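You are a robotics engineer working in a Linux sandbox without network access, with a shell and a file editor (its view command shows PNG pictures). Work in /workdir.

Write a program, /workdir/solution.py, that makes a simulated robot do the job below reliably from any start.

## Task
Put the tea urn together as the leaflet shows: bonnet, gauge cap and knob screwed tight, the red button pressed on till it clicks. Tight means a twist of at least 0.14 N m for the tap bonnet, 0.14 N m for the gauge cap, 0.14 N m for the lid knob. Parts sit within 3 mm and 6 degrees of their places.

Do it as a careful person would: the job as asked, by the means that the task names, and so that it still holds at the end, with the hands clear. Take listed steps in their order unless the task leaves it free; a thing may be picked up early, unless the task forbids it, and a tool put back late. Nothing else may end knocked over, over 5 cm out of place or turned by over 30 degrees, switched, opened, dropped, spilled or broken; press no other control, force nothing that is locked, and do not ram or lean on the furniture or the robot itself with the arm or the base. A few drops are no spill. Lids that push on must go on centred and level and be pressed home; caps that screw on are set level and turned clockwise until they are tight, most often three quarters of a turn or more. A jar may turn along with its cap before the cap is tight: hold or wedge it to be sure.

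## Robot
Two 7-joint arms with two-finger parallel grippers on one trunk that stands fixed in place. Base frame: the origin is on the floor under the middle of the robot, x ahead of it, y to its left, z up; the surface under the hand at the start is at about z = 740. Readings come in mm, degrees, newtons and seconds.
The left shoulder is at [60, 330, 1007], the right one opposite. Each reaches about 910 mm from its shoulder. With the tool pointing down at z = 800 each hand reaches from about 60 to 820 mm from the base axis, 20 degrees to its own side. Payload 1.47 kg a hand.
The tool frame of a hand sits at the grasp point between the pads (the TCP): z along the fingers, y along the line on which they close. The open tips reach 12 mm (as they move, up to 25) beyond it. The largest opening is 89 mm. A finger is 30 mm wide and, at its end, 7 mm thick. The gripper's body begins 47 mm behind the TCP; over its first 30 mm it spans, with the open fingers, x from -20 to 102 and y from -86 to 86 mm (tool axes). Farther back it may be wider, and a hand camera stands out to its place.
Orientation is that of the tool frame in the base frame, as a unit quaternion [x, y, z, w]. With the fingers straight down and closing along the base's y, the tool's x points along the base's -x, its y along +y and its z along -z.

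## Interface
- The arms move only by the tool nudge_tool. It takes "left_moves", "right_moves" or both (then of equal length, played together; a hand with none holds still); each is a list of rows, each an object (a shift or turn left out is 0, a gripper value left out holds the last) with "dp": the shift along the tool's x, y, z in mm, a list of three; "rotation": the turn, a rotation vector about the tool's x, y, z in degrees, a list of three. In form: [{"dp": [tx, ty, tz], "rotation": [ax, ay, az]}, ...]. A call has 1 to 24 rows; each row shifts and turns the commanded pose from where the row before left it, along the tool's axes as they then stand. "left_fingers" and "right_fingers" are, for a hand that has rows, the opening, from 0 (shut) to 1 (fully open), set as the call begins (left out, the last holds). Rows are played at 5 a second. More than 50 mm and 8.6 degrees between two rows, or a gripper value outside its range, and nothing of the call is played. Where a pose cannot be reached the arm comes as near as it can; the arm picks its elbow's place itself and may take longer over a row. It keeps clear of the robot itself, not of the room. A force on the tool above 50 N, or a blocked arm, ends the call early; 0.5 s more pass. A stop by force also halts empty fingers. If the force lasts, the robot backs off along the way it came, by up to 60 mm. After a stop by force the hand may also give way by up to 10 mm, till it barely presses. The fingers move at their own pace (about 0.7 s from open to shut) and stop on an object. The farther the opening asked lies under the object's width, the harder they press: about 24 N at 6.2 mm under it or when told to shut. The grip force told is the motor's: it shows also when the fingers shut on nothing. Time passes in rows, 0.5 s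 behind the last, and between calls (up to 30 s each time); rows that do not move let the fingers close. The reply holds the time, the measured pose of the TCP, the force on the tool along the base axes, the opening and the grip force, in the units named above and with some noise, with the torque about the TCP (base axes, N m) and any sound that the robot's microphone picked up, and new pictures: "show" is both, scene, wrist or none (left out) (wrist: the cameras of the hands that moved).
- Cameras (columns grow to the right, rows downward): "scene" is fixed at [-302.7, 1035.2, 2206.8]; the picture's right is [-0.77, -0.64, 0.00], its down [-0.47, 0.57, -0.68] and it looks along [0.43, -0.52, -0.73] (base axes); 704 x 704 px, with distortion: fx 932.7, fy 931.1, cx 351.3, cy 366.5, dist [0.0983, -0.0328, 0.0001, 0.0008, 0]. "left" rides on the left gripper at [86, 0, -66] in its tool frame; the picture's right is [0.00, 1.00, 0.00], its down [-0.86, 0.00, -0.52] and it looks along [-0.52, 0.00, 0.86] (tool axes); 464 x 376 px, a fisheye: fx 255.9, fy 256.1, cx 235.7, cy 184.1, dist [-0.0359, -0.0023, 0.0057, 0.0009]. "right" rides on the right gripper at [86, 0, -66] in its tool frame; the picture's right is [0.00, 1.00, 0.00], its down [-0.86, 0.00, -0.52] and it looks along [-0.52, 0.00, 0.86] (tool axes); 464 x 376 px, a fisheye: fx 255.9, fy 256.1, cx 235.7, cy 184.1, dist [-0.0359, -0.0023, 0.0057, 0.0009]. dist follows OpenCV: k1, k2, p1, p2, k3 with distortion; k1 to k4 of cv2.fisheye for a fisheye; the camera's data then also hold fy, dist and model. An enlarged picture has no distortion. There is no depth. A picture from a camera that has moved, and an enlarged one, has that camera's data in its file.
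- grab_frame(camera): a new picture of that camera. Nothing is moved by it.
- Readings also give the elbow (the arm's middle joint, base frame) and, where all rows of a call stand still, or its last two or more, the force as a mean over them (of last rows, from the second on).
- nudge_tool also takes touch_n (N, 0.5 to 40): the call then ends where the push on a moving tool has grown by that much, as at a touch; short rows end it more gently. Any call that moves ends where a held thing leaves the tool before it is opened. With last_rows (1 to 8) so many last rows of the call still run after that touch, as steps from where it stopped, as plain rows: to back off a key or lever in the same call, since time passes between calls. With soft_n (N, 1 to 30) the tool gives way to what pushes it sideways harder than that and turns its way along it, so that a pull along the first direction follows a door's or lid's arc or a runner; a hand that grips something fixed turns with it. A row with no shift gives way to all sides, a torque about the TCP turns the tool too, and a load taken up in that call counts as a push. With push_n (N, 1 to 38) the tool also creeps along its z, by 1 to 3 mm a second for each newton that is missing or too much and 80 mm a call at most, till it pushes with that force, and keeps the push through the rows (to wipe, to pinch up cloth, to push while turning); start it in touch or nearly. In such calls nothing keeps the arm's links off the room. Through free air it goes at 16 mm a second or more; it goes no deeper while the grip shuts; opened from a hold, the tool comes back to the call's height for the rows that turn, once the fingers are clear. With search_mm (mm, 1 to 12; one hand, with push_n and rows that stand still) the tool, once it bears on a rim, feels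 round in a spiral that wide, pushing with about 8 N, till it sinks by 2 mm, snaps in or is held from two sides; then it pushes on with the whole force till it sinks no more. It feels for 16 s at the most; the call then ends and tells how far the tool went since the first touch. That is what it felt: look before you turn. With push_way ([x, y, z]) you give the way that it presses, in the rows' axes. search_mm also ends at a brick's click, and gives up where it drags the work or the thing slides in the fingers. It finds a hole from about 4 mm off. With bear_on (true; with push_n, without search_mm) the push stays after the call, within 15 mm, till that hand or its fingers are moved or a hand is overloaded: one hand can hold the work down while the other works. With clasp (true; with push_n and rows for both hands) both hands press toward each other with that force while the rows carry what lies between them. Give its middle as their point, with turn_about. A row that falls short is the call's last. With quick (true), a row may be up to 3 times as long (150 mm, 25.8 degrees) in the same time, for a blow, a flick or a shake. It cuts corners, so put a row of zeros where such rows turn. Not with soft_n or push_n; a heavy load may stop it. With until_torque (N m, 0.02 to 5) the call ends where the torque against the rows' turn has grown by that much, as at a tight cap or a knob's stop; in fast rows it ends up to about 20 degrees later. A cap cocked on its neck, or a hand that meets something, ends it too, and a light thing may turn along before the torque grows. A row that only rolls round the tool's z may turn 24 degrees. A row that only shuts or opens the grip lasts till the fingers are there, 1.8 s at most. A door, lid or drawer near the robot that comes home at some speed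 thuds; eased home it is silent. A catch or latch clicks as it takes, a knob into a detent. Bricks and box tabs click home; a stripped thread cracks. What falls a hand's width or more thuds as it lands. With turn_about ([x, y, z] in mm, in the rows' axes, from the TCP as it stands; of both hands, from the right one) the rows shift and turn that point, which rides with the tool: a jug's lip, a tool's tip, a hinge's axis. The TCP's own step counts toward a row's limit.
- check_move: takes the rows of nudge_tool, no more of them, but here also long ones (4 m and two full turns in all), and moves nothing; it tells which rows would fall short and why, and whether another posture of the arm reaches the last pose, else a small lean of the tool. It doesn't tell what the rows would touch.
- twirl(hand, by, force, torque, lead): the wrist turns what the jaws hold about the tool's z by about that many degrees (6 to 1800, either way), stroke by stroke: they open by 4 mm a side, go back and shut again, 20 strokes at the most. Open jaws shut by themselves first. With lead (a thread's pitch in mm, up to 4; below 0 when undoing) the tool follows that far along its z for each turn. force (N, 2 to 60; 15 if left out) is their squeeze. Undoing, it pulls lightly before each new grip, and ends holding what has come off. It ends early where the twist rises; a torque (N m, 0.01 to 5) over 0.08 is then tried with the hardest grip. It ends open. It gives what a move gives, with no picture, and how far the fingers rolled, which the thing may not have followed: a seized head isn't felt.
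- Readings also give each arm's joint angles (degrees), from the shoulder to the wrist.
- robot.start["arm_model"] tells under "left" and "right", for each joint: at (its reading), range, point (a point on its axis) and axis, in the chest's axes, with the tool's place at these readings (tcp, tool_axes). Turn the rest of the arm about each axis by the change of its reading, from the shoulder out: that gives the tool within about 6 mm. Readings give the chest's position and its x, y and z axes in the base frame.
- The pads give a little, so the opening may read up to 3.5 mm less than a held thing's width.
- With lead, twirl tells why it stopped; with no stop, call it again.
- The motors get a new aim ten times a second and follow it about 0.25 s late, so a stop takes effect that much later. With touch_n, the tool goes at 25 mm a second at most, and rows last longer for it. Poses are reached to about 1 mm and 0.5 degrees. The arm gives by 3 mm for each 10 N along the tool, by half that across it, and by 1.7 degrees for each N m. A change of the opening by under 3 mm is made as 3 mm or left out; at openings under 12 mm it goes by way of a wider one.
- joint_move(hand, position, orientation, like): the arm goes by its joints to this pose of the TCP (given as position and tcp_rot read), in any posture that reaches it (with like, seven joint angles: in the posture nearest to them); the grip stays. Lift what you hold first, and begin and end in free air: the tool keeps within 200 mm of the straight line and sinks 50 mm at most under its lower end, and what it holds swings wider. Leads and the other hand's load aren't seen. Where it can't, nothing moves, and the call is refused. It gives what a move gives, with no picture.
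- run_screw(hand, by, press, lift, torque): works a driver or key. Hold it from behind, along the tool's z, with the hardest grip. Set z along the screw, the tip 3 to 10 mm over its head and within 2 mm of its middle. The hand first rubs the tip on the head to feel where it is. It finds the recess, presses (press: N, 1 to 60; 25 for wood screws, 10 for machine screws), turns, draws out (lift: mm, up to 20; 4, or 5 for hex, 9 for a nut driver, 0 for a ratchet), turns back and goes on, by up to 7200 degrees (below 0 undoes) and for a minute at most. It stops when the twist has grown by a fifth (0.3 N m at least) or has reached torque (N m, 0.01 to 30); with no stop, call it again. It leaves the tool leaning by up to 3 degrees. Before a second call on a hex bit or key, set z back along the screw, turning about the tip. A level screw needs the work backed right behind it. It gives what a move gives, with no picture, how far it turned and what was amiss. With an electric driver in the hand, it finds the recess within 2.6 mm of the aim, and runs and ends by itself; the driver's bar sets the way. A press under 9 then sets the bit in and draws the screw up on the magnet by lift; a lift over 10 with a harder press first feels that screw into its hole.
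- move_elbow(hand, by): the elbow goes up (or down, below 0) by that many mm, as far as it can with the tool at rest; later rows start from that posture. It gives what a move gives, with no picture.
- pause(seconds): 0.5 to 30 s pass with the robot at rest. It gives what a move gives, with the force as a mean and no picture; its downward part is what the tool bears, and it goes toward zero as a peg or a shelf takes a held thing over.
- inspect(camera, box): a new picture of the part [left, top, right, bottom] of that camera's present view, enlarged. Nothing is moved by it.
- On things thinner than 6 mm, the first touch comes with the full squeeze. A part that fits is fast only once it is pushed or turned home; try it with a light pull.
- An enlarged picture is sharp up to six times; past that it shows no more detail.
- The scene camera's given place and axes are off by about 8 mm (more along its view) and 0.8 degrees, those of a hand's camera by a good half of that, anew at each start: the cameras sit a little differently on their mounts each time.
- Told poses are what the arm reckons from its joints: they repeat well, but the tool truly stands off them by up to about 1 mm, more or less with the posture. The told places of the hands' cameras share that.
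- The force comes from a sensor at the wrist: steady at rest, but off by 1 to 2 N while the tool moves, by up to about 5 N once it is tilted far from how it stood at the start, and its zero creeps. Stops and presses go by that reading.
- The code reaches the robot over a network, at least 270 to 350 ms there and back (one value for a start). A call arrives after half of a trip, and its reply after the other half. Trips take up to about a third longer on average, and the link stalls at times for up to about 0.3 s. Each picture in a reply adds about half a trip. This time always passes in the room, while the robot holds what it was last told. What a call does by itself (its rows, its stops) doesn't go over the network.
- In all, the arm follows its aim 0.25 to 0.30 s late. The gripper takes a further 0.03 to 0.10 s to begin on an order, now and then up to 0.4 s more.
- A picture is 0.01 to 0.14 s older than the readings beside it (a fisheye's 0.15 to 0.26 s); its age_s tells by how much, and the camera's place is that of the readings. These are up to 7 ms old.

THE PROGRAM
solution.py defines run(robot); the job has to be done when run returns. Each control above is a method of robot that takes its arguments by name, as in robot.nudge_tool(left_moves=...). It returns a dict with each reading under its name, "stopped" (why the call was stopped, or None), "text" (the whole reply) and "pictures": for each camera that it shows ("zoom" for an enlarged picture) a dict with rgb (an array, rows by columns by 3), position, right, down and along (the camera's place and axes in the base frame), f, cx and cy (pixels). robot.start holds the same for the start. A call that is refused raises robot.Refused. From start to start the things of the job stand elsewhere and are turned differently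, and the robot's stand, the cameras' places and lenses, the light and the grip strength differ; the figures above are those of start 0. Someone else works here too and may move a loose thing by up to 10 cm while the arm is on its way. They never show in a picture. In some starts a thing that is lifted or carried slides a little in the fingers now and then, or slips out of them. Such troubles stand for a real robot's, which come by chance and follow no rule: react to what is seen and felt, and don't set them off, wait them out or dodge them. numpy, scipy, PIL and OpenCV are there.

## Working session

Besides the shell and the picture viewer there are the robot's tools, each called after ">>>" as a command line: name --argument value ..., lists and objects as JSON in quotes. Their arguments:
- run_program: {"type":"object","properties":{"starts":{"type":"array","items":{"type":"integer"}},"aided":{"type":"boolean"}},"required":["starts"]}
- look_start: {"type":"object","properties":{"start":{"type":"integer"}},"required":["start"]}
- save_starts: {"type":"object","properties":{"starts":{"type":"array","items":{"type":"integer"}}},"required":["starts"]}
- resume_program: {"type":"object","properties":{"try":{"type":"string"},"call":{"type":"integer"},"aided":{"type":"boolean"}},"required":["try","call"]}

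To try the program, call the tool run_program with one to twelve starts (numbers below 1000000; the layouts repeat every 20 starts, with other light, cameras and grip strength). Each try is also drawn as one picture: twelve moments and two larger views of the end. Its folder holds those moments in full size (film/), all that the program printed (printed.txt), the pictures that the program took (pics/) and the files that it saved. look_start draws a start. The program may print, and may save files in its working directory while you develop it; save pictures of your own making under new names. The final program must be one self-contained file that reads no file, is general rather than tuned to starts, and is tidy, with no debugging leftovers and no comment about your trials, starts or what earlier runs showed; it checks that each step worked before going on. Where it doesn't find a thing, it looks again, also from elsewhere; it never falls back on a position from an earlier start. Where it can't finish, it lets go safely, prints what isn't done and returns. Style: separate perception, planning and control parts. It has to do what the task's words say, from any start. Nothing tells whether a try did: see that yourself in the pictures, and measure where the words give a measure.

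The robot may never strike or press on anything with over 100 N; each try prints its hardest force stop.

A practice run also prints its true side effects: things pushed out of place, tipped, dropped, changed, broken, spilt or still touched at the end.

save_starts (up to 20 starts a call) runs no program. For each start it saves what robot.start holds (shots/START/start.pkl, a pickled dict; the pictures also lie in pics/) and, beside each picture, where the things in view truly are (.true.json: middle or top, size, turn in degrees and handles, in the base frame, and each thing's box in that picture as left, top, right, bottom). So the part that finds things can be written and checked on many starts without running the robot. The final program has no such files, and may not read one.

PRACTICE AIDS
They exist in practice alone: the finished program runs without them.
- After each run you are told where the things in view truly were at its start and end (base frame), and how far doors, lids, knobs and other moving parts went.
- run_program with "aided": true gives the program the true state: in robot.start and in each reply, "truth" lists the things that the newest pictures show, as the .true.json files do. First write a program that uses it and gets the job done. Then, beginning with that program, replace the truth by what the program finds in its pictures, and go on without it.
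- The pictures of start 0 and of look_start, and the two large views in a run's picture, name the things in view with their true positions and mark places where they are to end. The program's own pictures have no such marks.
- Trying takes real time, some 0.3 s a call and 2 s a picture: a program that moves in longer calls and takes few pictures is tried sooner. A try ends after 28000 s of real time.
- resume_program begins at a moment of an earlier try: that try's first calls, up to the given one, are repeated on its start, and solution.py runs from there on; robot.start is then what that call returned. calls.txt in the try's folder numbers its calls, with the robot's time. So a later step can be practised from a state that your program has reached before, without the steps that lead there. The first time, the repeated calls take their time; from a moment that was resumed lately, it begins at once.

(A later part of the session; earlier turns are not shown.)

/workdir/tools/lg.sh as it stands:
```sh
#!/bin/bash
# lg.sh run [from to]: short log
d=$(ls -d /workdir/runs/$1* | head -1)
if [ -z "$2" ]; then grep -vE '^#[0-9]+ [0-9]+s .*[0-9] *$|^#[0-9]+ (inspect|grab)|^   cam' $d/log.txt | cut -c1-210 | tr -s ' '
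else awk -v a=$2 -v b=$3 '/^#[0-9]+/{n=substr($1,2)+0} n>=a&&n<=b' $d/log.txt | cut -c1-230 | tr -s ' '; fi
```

```bash
cd /workdir && for s in 25 33; do echo == $s; tools/lg.sh 019_start$s | awk '/state.*spring/{on=1} on' | grep -E "gate|CHECK|TRUTH end|window|step|TROUBLE|pressed|pull" | cut -c1-110 | awk '/step/{last=$0; n++; next} {if(last!=""){print last" (x"n")"; last="";n=0} print}' | sed -e 's/TRUTH end/T/' -e 's/yaw.*//' | tr -s ' ' | paste -sd'|' | sed 's/| T/ T/g' | tr '|' '\n' | head -n 62; done
```

```text
== 25
 gate 168.0 (0, 0) False [320.13 50.25 141.81] [0.1 0.2 0.3]
CHECK tap spring [ 0.6 0.96 -0.67] 0.66 T tap spring [320.0, 51.0, 880.0] z [874.0, 887.0] tilt 0 
TROUBLE tap bonnet the robot refused joint_move: it found no way there; nothing moved
 gate 8.0 (0, 0) True [721. -72.24 -0.1 ] [0.3 0.4 0.4]
TROUBLE tap bonnet the robot refused joint_move: it found no way there; nothing moved
 gate 8.0 (0, 0) True [721.04 -71.9 0.1 ] [0.4 0.4 0.4]
TROUBLE tap bonnet the tap bonnet is not where it was seen
TROUBLE tap bonnet the robot refused joint_move: it found no way there; nothing moved
 gate 8.0 (0, 0) True [777.09 -61.07 -0.1 ] [0.4 0.3 0.6]
TROUBLE tap bonnet the robot refused joint_move: it found no way there; nothing moved
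 gate 8.0 (0, 0) True [778.9 -59.84 -0.4 ] [0.3 0.2 0.7]
 gate 156.0 (0, 0) False [320.4 50.65 147.61] [0.1 0.4 0.1]
 gate 145.0 (0, 0) True [321.5 50.45 144.81] [0.2 0.4 0.5]
 gate 145.0 (-1, 0) True [320.7 51.15 144.91] [0.4 0.3 0.4]
 gate 145.0 (1, 0) True [322.3 49.55 144.91] [-0.1 0.2 0.4]
 gate 145.0 (-0.5, -0.9) True [320.71 50.01 141.71] [ 0. -0.3 0. ]
 window 70 -40
 step 13.0 tw 0.458 [1.1 0.4 3.5] z 136.9 (x7)
CHECK tap bonnet [ 0.04 -0.61 -0.28] 0.64 T tap bonnet [320.0, 50.0, 884.0] z [876.0, 892.0] tilt 0 
 gate 168.0 (0, 0) True [319.78 48.6 160.38] [ 1.1 -0.6 0.5]
 pressed 16 158.6813290182697 [-1. 2.9 12.9] ['heard: snap']
CHECK red tap button [-1.54 -1.73 0.16] 0.89 T red tap button [320.0, 49.0, 906.0] z [899.0, 913.0] tilt 0 
 gate 256.0 (0, 0) False [460.14 -59.64 128.64] [-0.2 0.3 0.3]
 gate 125.0 (0, 0) False [460.02 -59.85 119.23] [-0.2 0.2 0.1]
CHECK gauge tube [ 0. -0.05 -0.3 ] 0.66 T gauge tube [460.0, -60.0, 933.0] z [856.0, 1011.0] tilt 0 
 gate 256.4 (0, 0) True [459.77 -60.9 253.65] [-0.4 0.3 0.3]
 window 155 -165
 step -129.0 tw 0.375 [-4. -2.6 3.9] z 248.2 (x5)
CHECK gauge cap [-0.46 0.35 -0.41] 0.68 T gauge cap [460.0, -60.0, 1002.0] z [988.0, 1016.0] tilt 0 
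 gate 251.0 (0, 0) True [461.05 48.07 110.45] [ 0.8 -0.5 1.3]
CHECK pump stem [-0.98 -1.02 -1.56] 0.83 T pump stem [460.0, 49.0, 911.0] z [850.0, 972.0] tilt 0 
 gate 232.0 (0, 0) False [460.54 49.18 179.32] [ 0.6 -0.9 -0.4]
CHECK leaf basket [ 1.21 -1.17 1.05] 0.86 T leaf basket [461.0, 49.0, 927.0] z [905.0, 950.0] tilt 0 
 gate 232.0 (0, 0) True [461.29 48.66 169.42] [ 0.5 -0.3 0.5]
CHECK white filter disc [ 0.39 -1.16 0.26] 0.84 T white filter disc [461.0, 49.0, 925.0] z [909.0, 941.0] tilt 0 
 gate 232.0 (0, 0) True [460.9 48.83 210.42] [ 0.8 -0.7 0.6]
CHECK water spreader [ 0.86 -1.09 1. ] 0.91 T water spreader [461.0, 49.0, 958.0] z [950.0, 966.0] tilt 0 
 gate 251.0 (0, 0) False [458.51 50.3 247.97] [-0.4 0.2 -0.3]
CHECK sealing ring [-0.13 -1.25 1.08] 0.70 T sealing ring [459.0, 49.0, 978.0] z [973.0, 983.0] tilt 0 
 gate 251.0 (0, 0) True [459.75 49.44 243.23] [-0.1 0.4 0.4]
CHECK urn lid [ 0.01 -0.85 0.29] 0.85 T urn lid [460.0, 50.0, 1002.0] z [983.0, 1022.0] tilt 0 
 gate 281.5 (0, 0) True [459.55 49.27 276.29] [-0.3 0.1 0.3]
 window 165 -155
 step -152.0 tw 0.241 [-1. -1.9 13.2] z 271.8 (x2)
CHECK lid knob [-0.46 1.54 0.97] 0.78 T lid knob [460.0, 51.0, 1023.0] z [1012.0, 1034.0] tilt 0 
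== 33
 gate 168.0 (0, 0) False [419.25 -50.65 142.02] [ 0. -0.4 -0.1]
CHECK tap spring [-0.27 -0.97 0.31] 0.78 T tap spring [419.0, -50.0, 880.0] z [874.0, 887.0] tilt 0 
TROUBLE tap bonnet the fingers didn't get down beside the tap bonnet
TROUBLE tap bonnet the fingers didn't get down beside the tap bonnet
 gate 8.0 (0, 0) True [320.25 120.39 0.8 ] [-0.4 -0.8 0.2]
 gate 156.0 (0, 0) False [419.22 -49.91 147.96] [-0.2 -0.7 -0.3]
 gate 145.0 (0, 0) True [419.62 -50.11 144.46] [-0.4 -0.6 0.1]
 gate 145.0 (-1, 0) True [418.72 -50.71 144.76] [-0.2 -0.6 0.5]
 gate 145.0 (1, 0) True [420.86 -49.02 144.55] [ 0.1 -0.6 0.2]
 gate 145.0 (-0.5, -0.9) True [419.42 -51.11 144.76] [ 0.3 -0.6 0.4]
 gate 145.0 (0.5, 0.9) True [419.46 -49.02 141.25] [-0.3 -1.3 0.4]
 window 40 -60
 step 28.0 tw 0.243 [-0.1 -1. -0.1] z 135.3 (x2)
CHECK tap bonnet [-1.07 0.14 0.37] 0.65 T tap bonnet [420.0, -49.0, 884.0] z [876.0, 892.0] tilt 0 
 gate 168.0 (0, 0) True [419.31 -48.57 159.76] [-0.6 -0.4 0.4]
 pressed 16 158.266037473305 [-1.7 -3.5 11.5] ['heard: snap']
CHECK red tap button [-1.48 1.12 1. ] 0.98 T red tap button [420.0, -49.0, 906.0] z [899.0, 913.0] tilt 0 
 gate 256.0 (0, 0) False [ 560.16 -160.14 127.65] [-0.5 -0.4 -0.2]
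 gate 125.0 (0, 0) False [ 559.86 -159.94 119.25] [-0.5 -0.2 -0.8]
CHECK gauge tube [ 0.47 0.24 -0.39] 0.66 T gauge tube [560.0, -160.0, 933.0] z [856.0, 1011.0] tilt 0 
 gate 256.4 (0, 0) True [ 559.48 -160.03 256.13] [-1. -0.5 0.1]
 gate 256.4 (-1, 0) True [ 560.47 -159.29 255.92] [-0.5 -0.8 0.4]
 gate 256.4 (1, 0) True [ 558.35 -160.42 255.72] [-0.3 0. 0.1]
 gate 256.4 (-0.5, -0.9) True [ 559.75 -158.72 255.92] [-0.5 -0.5 0.1]
 gate 256.4 (0.5, 0.9) True [ 559.28 -161.53 255.83] [-0.8 -0.6 0.4]
 gate 256.4 (-0.5, 0.9) True [ 559.98 -160.73 255.83] [-0.8 -0.4 0.1]
 gate 256.4 (0.5, -0.9) True [ 558.58 -159.03 256.03] [-0.8 0.1 0.3]
 gate 256.4 (-2, 0) True [ 561.08 -159.63 256.03] [-0.9 -0.5 0.2]
 gate 256.4 (2, 0) True [ 557.55 -160.42 255.92] [-0.7 -0.4 0. ]
 gate 256.4 (1.5, 0.9) True [ 558.45 -161.52 255.92] [-1.1 -0.4 0.2]
 gate 256.4 (-1.5, -0.9) True [ 560.28 -158.43 256.03] [-0.7 -0.5 0.3]
 gate 256.4 (1.5, -0.9) True [ 557.65 -159.22 255.82] [-0.5 -0.4 0.5]
 gate 256.4 (-1.5, 0.9) True [ 560.78 -160.73 255.93] [-0.5 -0.5 0.2]
 gate 256.4 (0, 1.8) True [ 559.98 -162.33 256.03] [-0.8 -0.3 0.3]
 gate 256.4 (0, -1.8) True [ 558.65 -158.12 256.02] [-0.9 -0.3 0.1]
 pull False 264.12402186474185 [-0.6 -0.5 -0.6]
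TROUBLE gauge cap the gauge cap meets something 256 mm above the table
 gate 8.0 (0, 0) True [ 627.03 -214.97 -0.17] [-0.4 -0.6 -0.4]
 gate 256.4 (0, 0) True [ 559.28 -159.43 256.43] [-1. -0.2 0.3]
 gate 256.4 (-1, 0) True [ 560.88 -159.43 256.63] [-0.7 -0.3 0.5]
 gate 256.4 (1, 0) True [ 558.89 -160.3 253.73] [-0.3 -0.8 -0.2]
 window 160 -160
 step -120.5 tw 0.434 [-4.9 -1.2 5.4] z 248.3 (x6)
CHECK gauge cap [-0.54 0.15 -0.38] 0.68 T gauge cap [559.0, -160.0, 1002.0] z [988.0, 1016.0] tilt 0 
 gate 251.0 (0, 0) True [559.76 -49.86 109.63] [ 0.5 -0.6 0.4]
CHECK pump stem [ 0.28 0.34 -1.17] 0.79 T pump stem [560.0, -50.0, 911.0] z [850.0, 972.0] tilt 0 
 gate 232.0 (0, 0) False [558.37 -49.52 179.79] [ 0. -0.9 -0.4]
CHECK leaf basket [-1.29 -0.68 -0.01] 0.86 T leaf basket [559.0, -51.0, 927.0] z [905.0, 950.0] tilt 0 
 gate 232.0 (0, 0) True [559.15 -50.91 169.27] [ 0.6 -1.1 0.6]
CHECK white filter disc [-0.9 -0.95 -0.04] 0.92 T white filter disc [559.0, -51.0, 925.0] z [909.0, 941.0] tilt 0 
 gate 232.0 (0, 0) True [559.32 -51.45 210.1 ] [ 0.2 -0.6 0.8]
CHECK water spreader [-0.65 -1.44 0.06] 0.94 T water spreader [560.0, -51.0, 958.0] z [950.0, 966.0] tilt 0 
 gate 251.0 (0, 0) False [558.96 -50.03 248.43] [-0.7 -0.4 -0.3]
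CHECK sealing ring [ 0.55 -0.95 1.05] 0.80 T sealing ring [560.0, -51.0, 978.0] z [973.0, 983.0] tilt 0 
 gate 251.0 (0, 0) True [559.65 -51.09 243.38] [-0.9 -0.7 0.4]
CHECK urn lid [-0.14 -1.11 1. ] 0.79 T urn lid [560.0, -51.0, 1002.0] z [983.0, 1022.0] tilt 0 
 gate 281.5 (0, 0) True [559.44 -51.69 276.19] [-0.1 -0.2 0.4]
 window 170 -150
 step -154.5 tw 0.261 [-3.6 -0.7 13.5] z 272.2 (x2)
CHECK lid knob [ 1.13 -0.25 1.49] 0.74 T lid knob [561.0, -50.0, 1023.0] z [1012.0, 1034.0] tilt 0 
```

```bash
cd /workdir; grep -E "^plan|TROUBLE" runs/019_start28/log.txt | head -6 | cut -c1-140; tools/lg.sh 019_start33 | awk '/state.*bonnet/{on=1} on' | grep -v "^spot" | head -12 | cut -c1-200; grep -E "step|stroke" runs/019_start25/log.txt | awk '/step/{print prev; prev=""; print; next} {prev=$0}' | grep . | cut -c1-120 | tr -s ' '; grep -c . runs/019_start25/printed.txt; grep -il "went\|twist\|tight" runs/019_start25/*.txt
```

```text
plan drip pan left pitch 32 yaw -90 -> 0 risk 39 cost 102 spot None
TROUBLE drip pan the drip pan meets something 13 mm above the table
plan drip pan left pitch 32 yaw -89 -> 0 risk 34 cost 97 spot None
TROUBLE drip pan the drip pan meets something 13 mm above the table
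plan drip pan left pitch 12 yaw -89 -> 0 risk 29 cost 51 spot [680. -80. 740.]
TROUBLE drip pan the robot refused joint_move: it found no way there; nothing moved
=== state 205 tap bonnet cpu 35
plan tap bonnet left pitch 24 yaw 110 -> -105 risk 30 cost 54 spot [320. 120. 740.]
 fit 31 at [748.69 -19.47 740. ] d [-0.81 1.03 0. ] [0. 0. 0.] sup 0.85
 TRUTH look tap bonnet [749.0, -19.0, 748.0] z [740.0, 756.0] tilt 0 yaw -66.0 age 0
#227 431s nudge l 11 {'touch_n': 4.0} p [748.5 -18.8 776.9] yaw 110.0 f [ 0.1 -0.4 0.5] m [0.09 0.02 0.02] gap 53.9 0.0 STOP in row 11 (left hand): touch; 's line, as far along as the tool got
TROUBLE tap bonnet the fingers didn't get down beside the tap bonnet
=== state 279 surveyed cpu 57
plan tap bonnet left pitch 24 yaw 110 -> -105 risk 30 cost 53 spot [320. 120. 740.]
 fit 32 at [748.76 -19.61 740. ] d [-0.74 0.89 0. ] [0. 0. 0.] sup 0.85
 TRUTH look tap bonnet [749.0, -19.0, 748.0] z [740.0, 756.0] tilt 0 yaw -66.0 age 0
#300 562s nudge l 11 {'touch_n': 4.0} p [748.7 -18.9 774.2] yaw 109.9 f [ 0.5 -0.2 0.5] m [0.07 0.08 0. ] gap 53.9 0.1 STOP in row 11 (left hand): touch; 's line, as far along as the tool got
TROUBLE tap bonnet the fingers didn't get down beside the tap bonnet
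 stroke True 34.0 1066.0 z -0.3 tw 0.022 -0.165 [-0.9 1.9 0.5]
 step 31.0 tw 0.049 [-2. -1.2 6. ] z 137.3
 step 28.0 tw 0.090 [ 0.1 -1.2 5.8] z 137.1
 step 25.0 tw 0.167 [0.2 1.3 2.7] z 137.1
 step 22.0 tw 0.186 [0.2 1.5 3.1] z 137.1
 step 19.0 tw 0.228 [-0.2 0.3 5.7] z 137.0
 step 16.0 tw 0.217 [0.7 1.2 3. ] z 137.0
 step 13.0 tw 0.458 [1.1 0.4 3.5] z 136.9
 stroke True -114.0 1074.0 z -1.1 tw 0.019 -0.149 [0.2 1.5 0.8]
 step -117.0 tw 0.121 [-0.3 0.7 0.3] z 248.3
 step -120.0 tw 0.214 [-4. -2.4 3.8] z 248.1
 step -123.0 tw 0.204 [-4.2 -2.7 4.1] z 248.1
 step -126.0 tw 0.134 [-4.2 -2.8 4.4] z 248.2
 step -129.0 tw 0.375 [-4. -2.6 3.9] z 248.2
 stroke True -146.0 1426.0 z -1.9 tw 0.029 -0.010 [ 0. -0.5 0.8]
 step -149.0 tw 0.211 [-1.5 -2.4 6.5] z 272.0
 step -152.0 tw 0.241 [-1. -1.9 13.2] z 271.8
6
```

```bash
cd /workdir && wc -l src/*.py && cat src/00_geometry.py src/10_models.py
```

```text
  248 src/00_geometry.py
  204 src/10_models.py
  361 src/20_perception.py
  362 src/30_planning.py
  133 src/40_control.py
  161 src/45_grip.py
  265 src/50_job.py
 1734 total
"""Puts the tea urn together in the leaflet's order.

Parts of this file: geometry, models, perception, planning, control, the job.
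Units are mm, degrees, newtons and N m. A pose is a 4 x 4 matrix in the base frame.
"""
import itertools
import math
from dataclasses import dataclass, field, replace
from functools import cached_property

import cv2
import numpy as np
from scipy.optimize import linear_sum_assignment
from scipy.spatial.transform import Rotation

# ======================================================================================
# Geometry
# ======================================================================================

UP = np.array([0.0, 0.0, 1.0])


def shift(x=0.0, y=0.0, z=0.0):
    pose = np.eye(4)
    pose[:3, 3] = x, y, z
    return pose


def turn(x=0.0, y=0.0, z=0.0):
    """The turn given by a rotation vector in degrees."""
    pose = np.eye(4)
    pose[:3, :3] = cv2.Rodrigues(np.radians([x, y, z]))[0]
    return pose


def nudge(values):
    """The pose of six values: a shift and a rotation vector."""
    return shift(*values[:3]) @ turn(*values[3:6])


def about(point, pose):
    """The same motion with this point for its origin."""
    return shift(*point) @ pose @ shift(*np.negative(point))


def inverse(pose):
    return np.linalg.inv(pose)


def apply(pose, points):
    return np.asarray(points, float) @ pose[:3, :3].T + pose[:3, 3]


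def place_of(pose):
    return pose[:3, 3].copy()


def rotation_of(pose):
    return np.degrees(Rotation.from_matrix(pose[:3, :3]).as_rotvec())


def yaw_of(pose):
    return math.degrees(math.atan2(pose[1, 0], pose[0, 0]))


def tilt_of(pose):
    return math.degrees(math.acos(np.clip(pose[2, 2], -1, 1)))


def wrap(angle, period=360.0):
    return (angle + period / 2) % period - period / 2


def norm(vector):
    return float(np.linalg.norm(vector))


def unit(vectors):
    return vectors / (np.linalg.norm(vectors, axis=-1, keepdims=True) + 1e-12)


def blend(first, second, share):
    """The pose that lies this share of the straight way from one pose to another."""
    pose = first @ turn(*(share * rotation_of(inverse(first) @ second)))
    pose[:3, 3] = (1 - share) * first[:3, 3] + share * second[:3, 3]
    return pose


def mismatch(first, second):
    """How far two poses are apart, a degree counting as a millimetre and a half."""
    return max(norm((first - second)[:3, 3]), 1.5 * norm(rotation_of(inverse(first) @ second)))


def line(first, last, step, swivel=8.0):
    """Poses along the straight way, at most a step and a swivel apart, the first left out."""
    count = math.ceil(max(norm((last - first)[:3, 3]) / step, norm(rotation_of(inverse(first) @ last)) / swivel, 1))
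    return [blend(first, last, (i + 1) / count) for i in range(count)]


def attitude(yaw, pitch=0.0):
    """Fingers down. At yaw 0 the camera is on the robot's side; pitch leans the hand to that side."""
    return turn(z=yaw) @ turn(y=180 - pitch)


@dataclass(frozen=True)
class Tube:
    """An upright cylinder, hollow if it has an inner radius."""
    outer: float
    low: float
    high: float
    inner: float = 0.0
    at: tuple = (0.0, 0.0)

    def distance(self, points):
        radius = np.hypot(points[..., 0] - self.at[0], points[..., 1] - self.at[1])
        across = np.maximum(radius - self.outer, self.inner - radius) if self.inner else radius - self.outer
        along = np.maximum(self.low - points[..., 2], points[..., 2] - self.high)
        return np.hypot(np.maximum(across, 0), np.maximum(along, 0)) + np.minimum(np.maximum(across, along), 0)

    def outline(self, eye):
        """Its two flanks, as an eye at this place sees them."""
        towards = eye[:2] - self.at
        lean = math.acos(min(1.0, self.outer / max(norm(towards), 1e-6)))
        angles = math.atan2(towards[1], towards[0]) + np.array([-lean, lean])
        sides = np.add(self.at, self.outer * np.stack([np.cos(angles), np.sin(angles)], axis=1))
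        return np.vstack([segment((*side, self.low), (*side, self.high)) for side in sides])

    def skin(self, step):
        return np.vstack([circle(self.outer, z, self.at, step)[:, :3] for z in spaced(self.low, self.high, step)])


@dataclass(frozen=True)
class Block:
    """A box given by its spans along x, y and z."""
    x: tuple
    y: tuple
    z: tuple

    def distance(self, points):
        spans = np.sort([self.x, self.y, self.z])
        beyond = np.maximum(spans[:, 0] - points, points - spans[:, 1])
        return np.linalg.norm(np.maximum(beyond, 0), axis=-1) + np.minimum(beyond.max(axis=-1), 0)

    def skin(self, step):
        points = np.array(list(itertools.product(*(spaced(*span, step) for span in (self.x, self.y, self.z)))))
        return points[self.distance(points) > -1e-6]


@dataclass(frozen=True)
class Puck:
    """An upright cylinder with rounded edges. One that is open below stands on something else."""
    outer: float
    low: float
    high: float
    rounding: float
    open_below: bool = False

    def distance(self, points):
        core = Tube(self.outer - self.rounding, self.low + self.rounding, self.high - self.rounding)
        return core.distance(points) - self.rounding

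    def skin(self, step):
        return Tube(self.outer, self.low, self.high).skin(step)

    def outline(self, eye):
        rows = circle(self.outer, (self.low + self.high) / 2)
        outward = rows[:, :3] * (1, 1, 0) / self.outer
        towards = eye - rows[:, :3]
        slope = np.arctan2(-(towards * outward).sum(axis=1), towards[:, 2])
        rows[:, :3] = outward * (self.outer - self.rounding * (1 - np.cos(slope)))[:, None]
        rows[:, 2] = np.where(slope > 0, self.high - self.rounding, self.low + self.rounding) + self.rounding * np.sin(slope)
        flanks = Tube(self.outer, self.low + self.rounding, self.high - self.rounding).outline(eye)
        return np.vstack([rows[slope > 0] if self.open_below else rows, flanks])


@dataclass(frozen=True)
class Ground:
    """Things of unknown height, given by each cell's distance from the ground that they cover."""
    gaps: np.ndarray
    corner: tuple
    step: float

    def distance(self, points):
        cells = ((points[:, :2] - self.corner) / self.step).astype(int)
        columns, rows = np.clip(cells, 0, np.array(self.gaps.shape[::-1]) - 1).T
        return self.gaps[rows, columns]


def spaced(first, last, step):
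    return np.linspace(first, last, math.ceil(abs(last - first) / step) + 1)


def circle(radius, z, at=(0.0, 0.0), step=None):
    """Edge points of a level circle, as rows of place and direction."""
    count = math.ceil(2 * math.pi * radius / step) if step else int(24 + radius)
    angle = np.arange(count) * 2 * math.pi / count
    cos, sin = np.cos(angle), np.sin(angle)
    return np.stack([at[0] + radius * cos, at[1] + radius * sin, 0 * cos + z, -sin, cos, 0 * cos], axis=1)


def segment(first, last):
    first, last = np.array(first, float), np.array(last, float)
    count = int(4 + norm(last - first) / 4)
    shares = np.linspace(0.1, 0.9, count)[:, None]
    return np.hstack([first + shares * (last - first), np.tile(unit(last - first), (count, 1))])


def rectangle(x, y, z):
    corners = [(x[0], y[0], z), (x[1], y[0], z), (x[1], y[1], z), (x[0], y[1], z)]
    return np.vstack([segment(corners[i - 1], corners[i]) for i in range(4)])


@dataclass(frozen=True)
class Shape:
    """Solids (they hide things and are kept clear of) and the edges that show in pictures.

    Pucks show their outlines, and the tubes listed as rounds their flanks, wherever the eye is.
    """
    solids: list
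    edges: list = ()
    rounds: list = ()

    def distance(self, points):
        return np.min([solid.distance(points) for solid in self.solids], axis=0)

    def skin(self, step=8.0):
        return np.vstack([solid.skin(step) for solid in self.solids])

    @cached_property
    def size(self):
        """How far it reaches from its origin."""
        return float(np.linalg.norm(self.skin(40), axis=1).max())

    def outline(self, eye):
        """The edge points that an eye at this place in the shape's frame would look for."""
        pucks = [solid for solid in self.solids if isinstance(solid, Puck)]
        return np.vstack([*self.edges, *(body.outline(eye) for body in (*pucks, *self.rounds))])

    def hides(self, points, eye):
        """Which points this shape hides from the eye, all in its own frame."""
        ways = unit(eye - points)
        ends = np.linalg.norm(eye - points, axis=1) - 5
        gone, hidden = np.full(len(points), 1.0), np.zeros(len(points), bool)
        for _ in range(40):
            clear = self.distance(points + gone[:, None] * ways)
            hidden |= (clear < -0.15) & (gone < ends)
            gone += np.maximum(clear, 0.7)
        return hidden


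# ======================================================================================
# Models: the urn, its parts and the hand
# ======================================================================================

TABLE = 740.0

# The urn's frame lies on the table under the middle of its body; the tap points along -x.
TAP, GAUGE, MIDDLE = (-140.0, 0.0), (0.0, -110.0), (0.0, 0.0)
TAP_TOP, GAUGE_TOP, SOCKET_TOP, RIM_TOP, LEDGE = 145.0, 256.0, 125.0, 251.0, 232.5


def both(span):
    return span, (-span[1], -span[0])


def mouth(outer, inner, top, depth, at=MIDDLE):
    wall = Tube(outer, top - depth, top, inner, at)
    return Shape([wall], [circle(outer, top, at), circle(inner, top, at)], [wall])


def hub_disc(radius, height):
    hub = Tube(9, 3, height, 5)
    return Shape([Tube(radius, 0, 3, 5), hub], [circle(radius, 3), circle(9, height), circle(5, height)], [hub])


PLATE = Shape([Block((-185, 85), (-80, 80), (0, 6))],
              [segment((-185, -80, z), (-185, 80, z)) for z in (0, 6)]
              + [segment((-185, y, 6), (-60, y, 6)) for y in (-80, 80)])
TAP_MOUTH = mouth(12.6, 9.9, TAP_TOP, 17, TAP)
GAUGE_MOUTH = mouth(10.5, 7.9, GAUGE_TOP, 16, GAUGE)
GAUGE_SOCKET = mouth(10.5, 7.9, SOCKET_TOP, 16, GAUGE)
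RIM = Shape([Tube(83.5, 228, RIM_TOP, 81), Tube(83.5, 228, LEDGE, 72)], [circle(83.5, RIM_TOP), circle(72, LEDGE)])
URN = Shape(
    [*PLATE.solids, *RIM.solids, Tube(75, 0, 110), Tube(75, 110, LEDGE, 72),
     Tube(12.6, 112, TAP_TOP, 9.9, TAP), Tube(6, 98, 112, 0, TAP), Block((-130, -70), (-7, 7), (116, 130)),
     Tube(10.5, 236, GAUGE_TOP, 7.9, GAUGE), Block((-5, 5), (-100, -82), (238, 247)),
     Tube(10.5, 103, SOCKET_TOP, 7.9, GAUGE), Block((-4, 4), (-100, -72), (110, 120))],
    [*PLATE.edges, *RIM.edges, *TAP_MOUTH.edges, *GAUGE_MOUTH.edges])

PAN = Shape(
    [Block((-37.4, 37.4), (-27.9, 27.9), (0, 3))]
    + [Block(x, (-27.9, 27.9), (0, 20)) for x in both((34.5, 37.4))]
    + [Block((-37.4, 37.4), y, (0, 20)) for y in both((25, 27.9))],
    [rectangle((-37.4, 37.4), (-27.9, 27.9), z) for z in (0, 20)] + [rectangle((-34.5, 34.5), (-25, 25), 20)])
GRID = Shape(
    [Block((-33.5, 33.5), (-24, 24), (11, 14))]
    + [Block((-33.5, 33.5), y, (0, 14)) for y in both((21, 24))]
    + [Block(x, (-8, 8), (14, 27)) for x in both((29.5, 33.5))],
    [rectangle((-33.5, 33.5), (-24, 24), 14)] + [rectangle(x, (-8, 8), 27) for x in both((29.5, 33.5))])
PLUNGER = Shape([Puck(8.2, 0, 12, 0.1), Puck(4.05, 11, 46, 1.4, open_below=True)])
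SPRING = Shape([Puck(7.05, 0.3, 12.5, 0.1)])
BONNET = Shape([Puck(16.9, 0, 16.3, 2)], [circle(4.7, 16.3)])
BUTTON = Shape([Puck(10.9, 0, 14, 1.6)])
GLASS = Shape([Tube(6, 0, 155, 3)], [circle(6, 155), circle(3.2, 155), circle(6, 0)], [Tube(6, 0, 155)])
HOLDER = Shape([Block((-25, 25), (-25, 25), (0, 35))], [rectangle((-25, 25), (-25, 25), 35)])
CAP = Shape([Puck(15, 0, 27.8, 1.3)])
STEM = Shape([Tube(25, 0, 5), Tube(13, 52, 55), Tube(4.5, 0, 118), Tube(3, 0, 122)],
             [circle(25, 5), circle(13, 55), circle(3, 122)], [Tube(4.5, 12, 52), Tube(4.5, 55, 118)])
BASKET = Shape([Tube(55, 0, 45, 53), Tube(55, 0, 3.5, 5)], [circle(55, 45), circle(4.9, 3.5), circle(55, 0)])
RING = Shape([Tube(79.5, 0, 10, 72)], [circle(radius, z) for radius in (72, 79.5) for z in (0, 10)])
LID = Shape([Tube(79.7, 0, 3), Tube(40, 0, 14), Tube(10, 0, 29), Tube(2.5, 0, 39)],
            [circle(79.7, 3), circle(10, 29), circle(2.5, 39)], [Tube(10, 19, 29), Tube(2.5, 29, 39)])
KNOB = Shape([Puck(18, 0, 22, 2)])

# The upper ends of fitted parts that others go over, in the parts' own frames.
PLUNGER_TIP = Shape([Puck(4.05, 28, 46, 1.4, open_below=True)])
STEM_TIP = Shape([Tube(4.5, 100, 118), Tube(3, 100, 122)], [circle(3, 122)], [Tube(4.5, 104, 118)])
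STUD = Shape(LID.solids[2:], LID.edges[1:], LID.rounds)


@dataclass(frozen=True)
class Gate:
    """Something that a part has to pass on its way down."""
    shape: Shape
    level: float                    # how high the part's foot is when the two meet
    place: tuple = (0.0, 0.0, 0.0)  # of the shape, in the urn's frame


@dataclass(frozen=True, eq=False)
class Part:
    """A part of the urn. Its frame lies in the middle of its foot."""
    name: str
    shape: Shape
    site: tuple            # where its foot belongs, in the urn's frame
    gates: tuple
    width: float           # what the pads take between them
    floor: float           # how far down on it the finger tips may reach
    pitches: tuple         # how far the hand may lean while it holds it
    grips: tuple = ((0.0, 0.0),)
    oblong: bool = False
    colour: str = None     # for telling it from things of like shape
    stands: float = 0.0    # height of its foot above the table while it waits
    drop: float = 0.0      # how far above its site the fingers have to let it go
    thread: float = 0.0    # how far it sinks as it is screwed on
    lead: float = 2.0      # how far it sinks with each turn
    push: float = 4.0      # how hard it is pressed down as it is tightened
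    aside: float = 0.0     # how far it is held aside so that it doesn't hide its gates

    @cached_property
    def skin(self):
        return self.shape.skin()

    @property
    def sign(self):
        """The shape that it is found by on the table."""
        return HOLDER if self.stands else self.shape

    @property
    def radius(self):
        return float(np.hypot(*self.skin[:, :2].T).max())

    @property
    def height(self):
        return float(self.skin[:, 2].max())

    @property
    def rest(self):
        """How high its foot is at the end of the way down."""
        return self.site[2] + self.drop + self.thread

    @property
    def hover(self):
        """Where it is held, from its site, while the hand looks at both."""
        foot = 290 if self.aside else self.gates[0].level + 12 + 0.4 * self.radius
        return np.array([-30.0 * self.oblong, 0, foot - self.site[2]])

    @property
    def over(self):
        """How high its foot is as it comes in over its site."""
        return max(self.gates[0].level, RIM_TOP if self.aside else 0) + 11

    @property
    def entry(self):
        """From where the hand comes to that place: the pan and its grid go in under the tap."""
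        return np.array([-32.0 * self.oblong, 0, 0])


PAN_SITE, PLUNGER_SITE, STEM_SITE, LID_SITE = (*TAP, 6), (*TAP, 122), (*MIDDLE, 110), (*MIDDLE, 242.7)
OVER_STEM, INTO_RIM = (Gate(STEM_TIP, 232, STEM_SITE),), (Gate(RIM, RIM_TOP),)
LEANING, ANY_LEAN = (10, 18), (0, 12, 24)
PARTS = [
    Part("drip pan", PAN, PAN_SITE, (Gate(PLATE, 12),),
         width=56, floor=9, pitches=(32,), grips=((-29, 0),), oblong=True),
    Part("drip grid", GRID, (*TAP, 10), (Gate(PAN, 26, PAN_SITE),),
         width=16, floor=18.3, pitches=(28,), grips=((-31.5, 0),), oblong=True),
    Part("tap plunger", PLUNGER, PLUNGER_SITE, (Gate(TAP_MOUTH, TAP_TOP),),
         width=8, floor=30, pitches=LEANING),
    Part("tap spring", SPRING, (*TAP, 134), (Gate(PLUNGER_TIP, 168, PLUNGER_SITE),),
         width=14, floor=5, pitches=LEANING, drop=8),
    Part("tap bonnet", BONNET, (*TAP, 136), (Gate(PLUNGER_TIP, 156, PLUNGER_SITE), Gate(TAP_MOUTH, TAP_TOP)),
         width=34, floor=2.5, pitches=LEANING, colour="black", thread=6),
    Part("red tap button", BUTTON, (*TAP, 159), (Gate(PLUNGER_TIP, 168, PLUNGER_SITE),),
         width=22, floor=3, pitches=LEANING, colour="red"),
    Part("gauge tube", GLASS, (*GAUGE, 116), (Gate(GAUGE_MOUTH, GAUGE_TOP), Gate(GAUGE_SOCKET, SOCKET_TOP)),
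         width=12, floor=141, pitches=(*ANY_LEAN, 36), stands=5, drop=3),
    Part("gauge cap", CAP, (*GAUGE, 248), (Gate(GAUGE_MOUTH, GAUGE_TOP + 0.4),),
         width=30, floor=12, pitches=ANY_LEAN, colour="blue", thread=6),
    Part("pump stem", STEM, STEM_SITE, INTO_RIM,
         width=9, floor=100, pitches=ANY_LEAN),
    Part("leaf basket", BASKET, (*MIDDLE, 165), OVER_STEM,
         width=5, floor=34, pitches=(0,), grips=((0, 53), (0, -53)), drop=15, aside=60),
    Part("white filter disc", hub_disc(49, 32), (*MIDDLE, 169), OVER_STEM,
         width=18, floor=17, pitches=(0, 12), aside=55),
    Part("water spreader", hub_disc(57, 16), (*MIDDLE, 210), OVER_STEM,
         width=18, floor=5, pitches=(0, 12), aside=60),
    Part("sealing ring", RING, (*MIDDLE, LEDGE), INTO_RIM,
         width=9, floor=5, pitches=(0,), grips=((0, 75), (0, -75)), drop=15),
    Part("urn lid", LID, LID_SITE, INTO_RIM,
         width=20, floor=19, pitches=(0, 12), aside=35),
    Part("lid knob", KNOB, (*MIDDLE, 271.5), (Gate(STUD, 281.5, LID_SITE),),
         width=36, floor=5, pitches=ANY_LEAN, colour="black", thread=5, lead=1.25, push=14),
]
(DRIP_PAN, DRIP_GRID, TAP_PLUNGER, TAP_SPRING, TAP_BONNET, TAP_BUTTON, GAUGE_TUBE, GAUGE_CAP, PUMP_STEM,
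 LEAF_BASKET, FILTER_DISC, SPREADER, SEALING_RING, URN_LID, LID_KNOB) = PARTS

# The robot's own stand, from the table's level under its middle, and an arm's base under its shoulder.
PLATFORM = Shape([Block((-300, 155), (-700, 700), (-100, 0))])
ARM_BASE = Shape([Tube(85, 0, 340)])

CAMERA_PLACE = np.array([86.0, 0.0, -66.0])
FULL_OPENING = 88.8
PAD_HALF_WIDTH = 16.0


def tip_reach(gap):
    """How far the finger tips reach beyond the TCP: they swing on links 55 mm long."""
    return math.sqrt(55 ** 2 - (35.5 - (FULL_OPENING - gap) / 2) ** 2) - 30.0


def hand_shape(gap):
    """The gripper with its camera, in the tool frame."""
    tip, side = tip_reach(gap), gap / 2
    solids = [Block((-26, 26), (-51, 51), (-85, -47)), Block((-37, 37), (-51, 51), (-185, -85)),
              Block((-56, -32), (-17, 17), (-120, -83)), Block((90, 110), (-13, 13), (-100, -67)),
              Block((37, 90), (-13, 13), (-125, -80))]
    joint, knuckle = np.array([side + 11, tip - 47]), np.array([48 + 0.385 * gap, -44 - 0.34 * gap])
    solids += [Block((-16, 16), y, (tip - 41, tip)) for y in both((side, side + 7))]
    solids += [Block((-11, 11), y, (tip - 54, tip - 9)) for y in both((side, side + 14))]
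    for share in np.linspace(0, 1, 4):
        y, z = joint + share * (knuckle - joint)
        solids += [Block((-10, 10), span, (z - 12, z + 7)) for span in both((y - 7, y + 7))]
    return Shape(solids)
```

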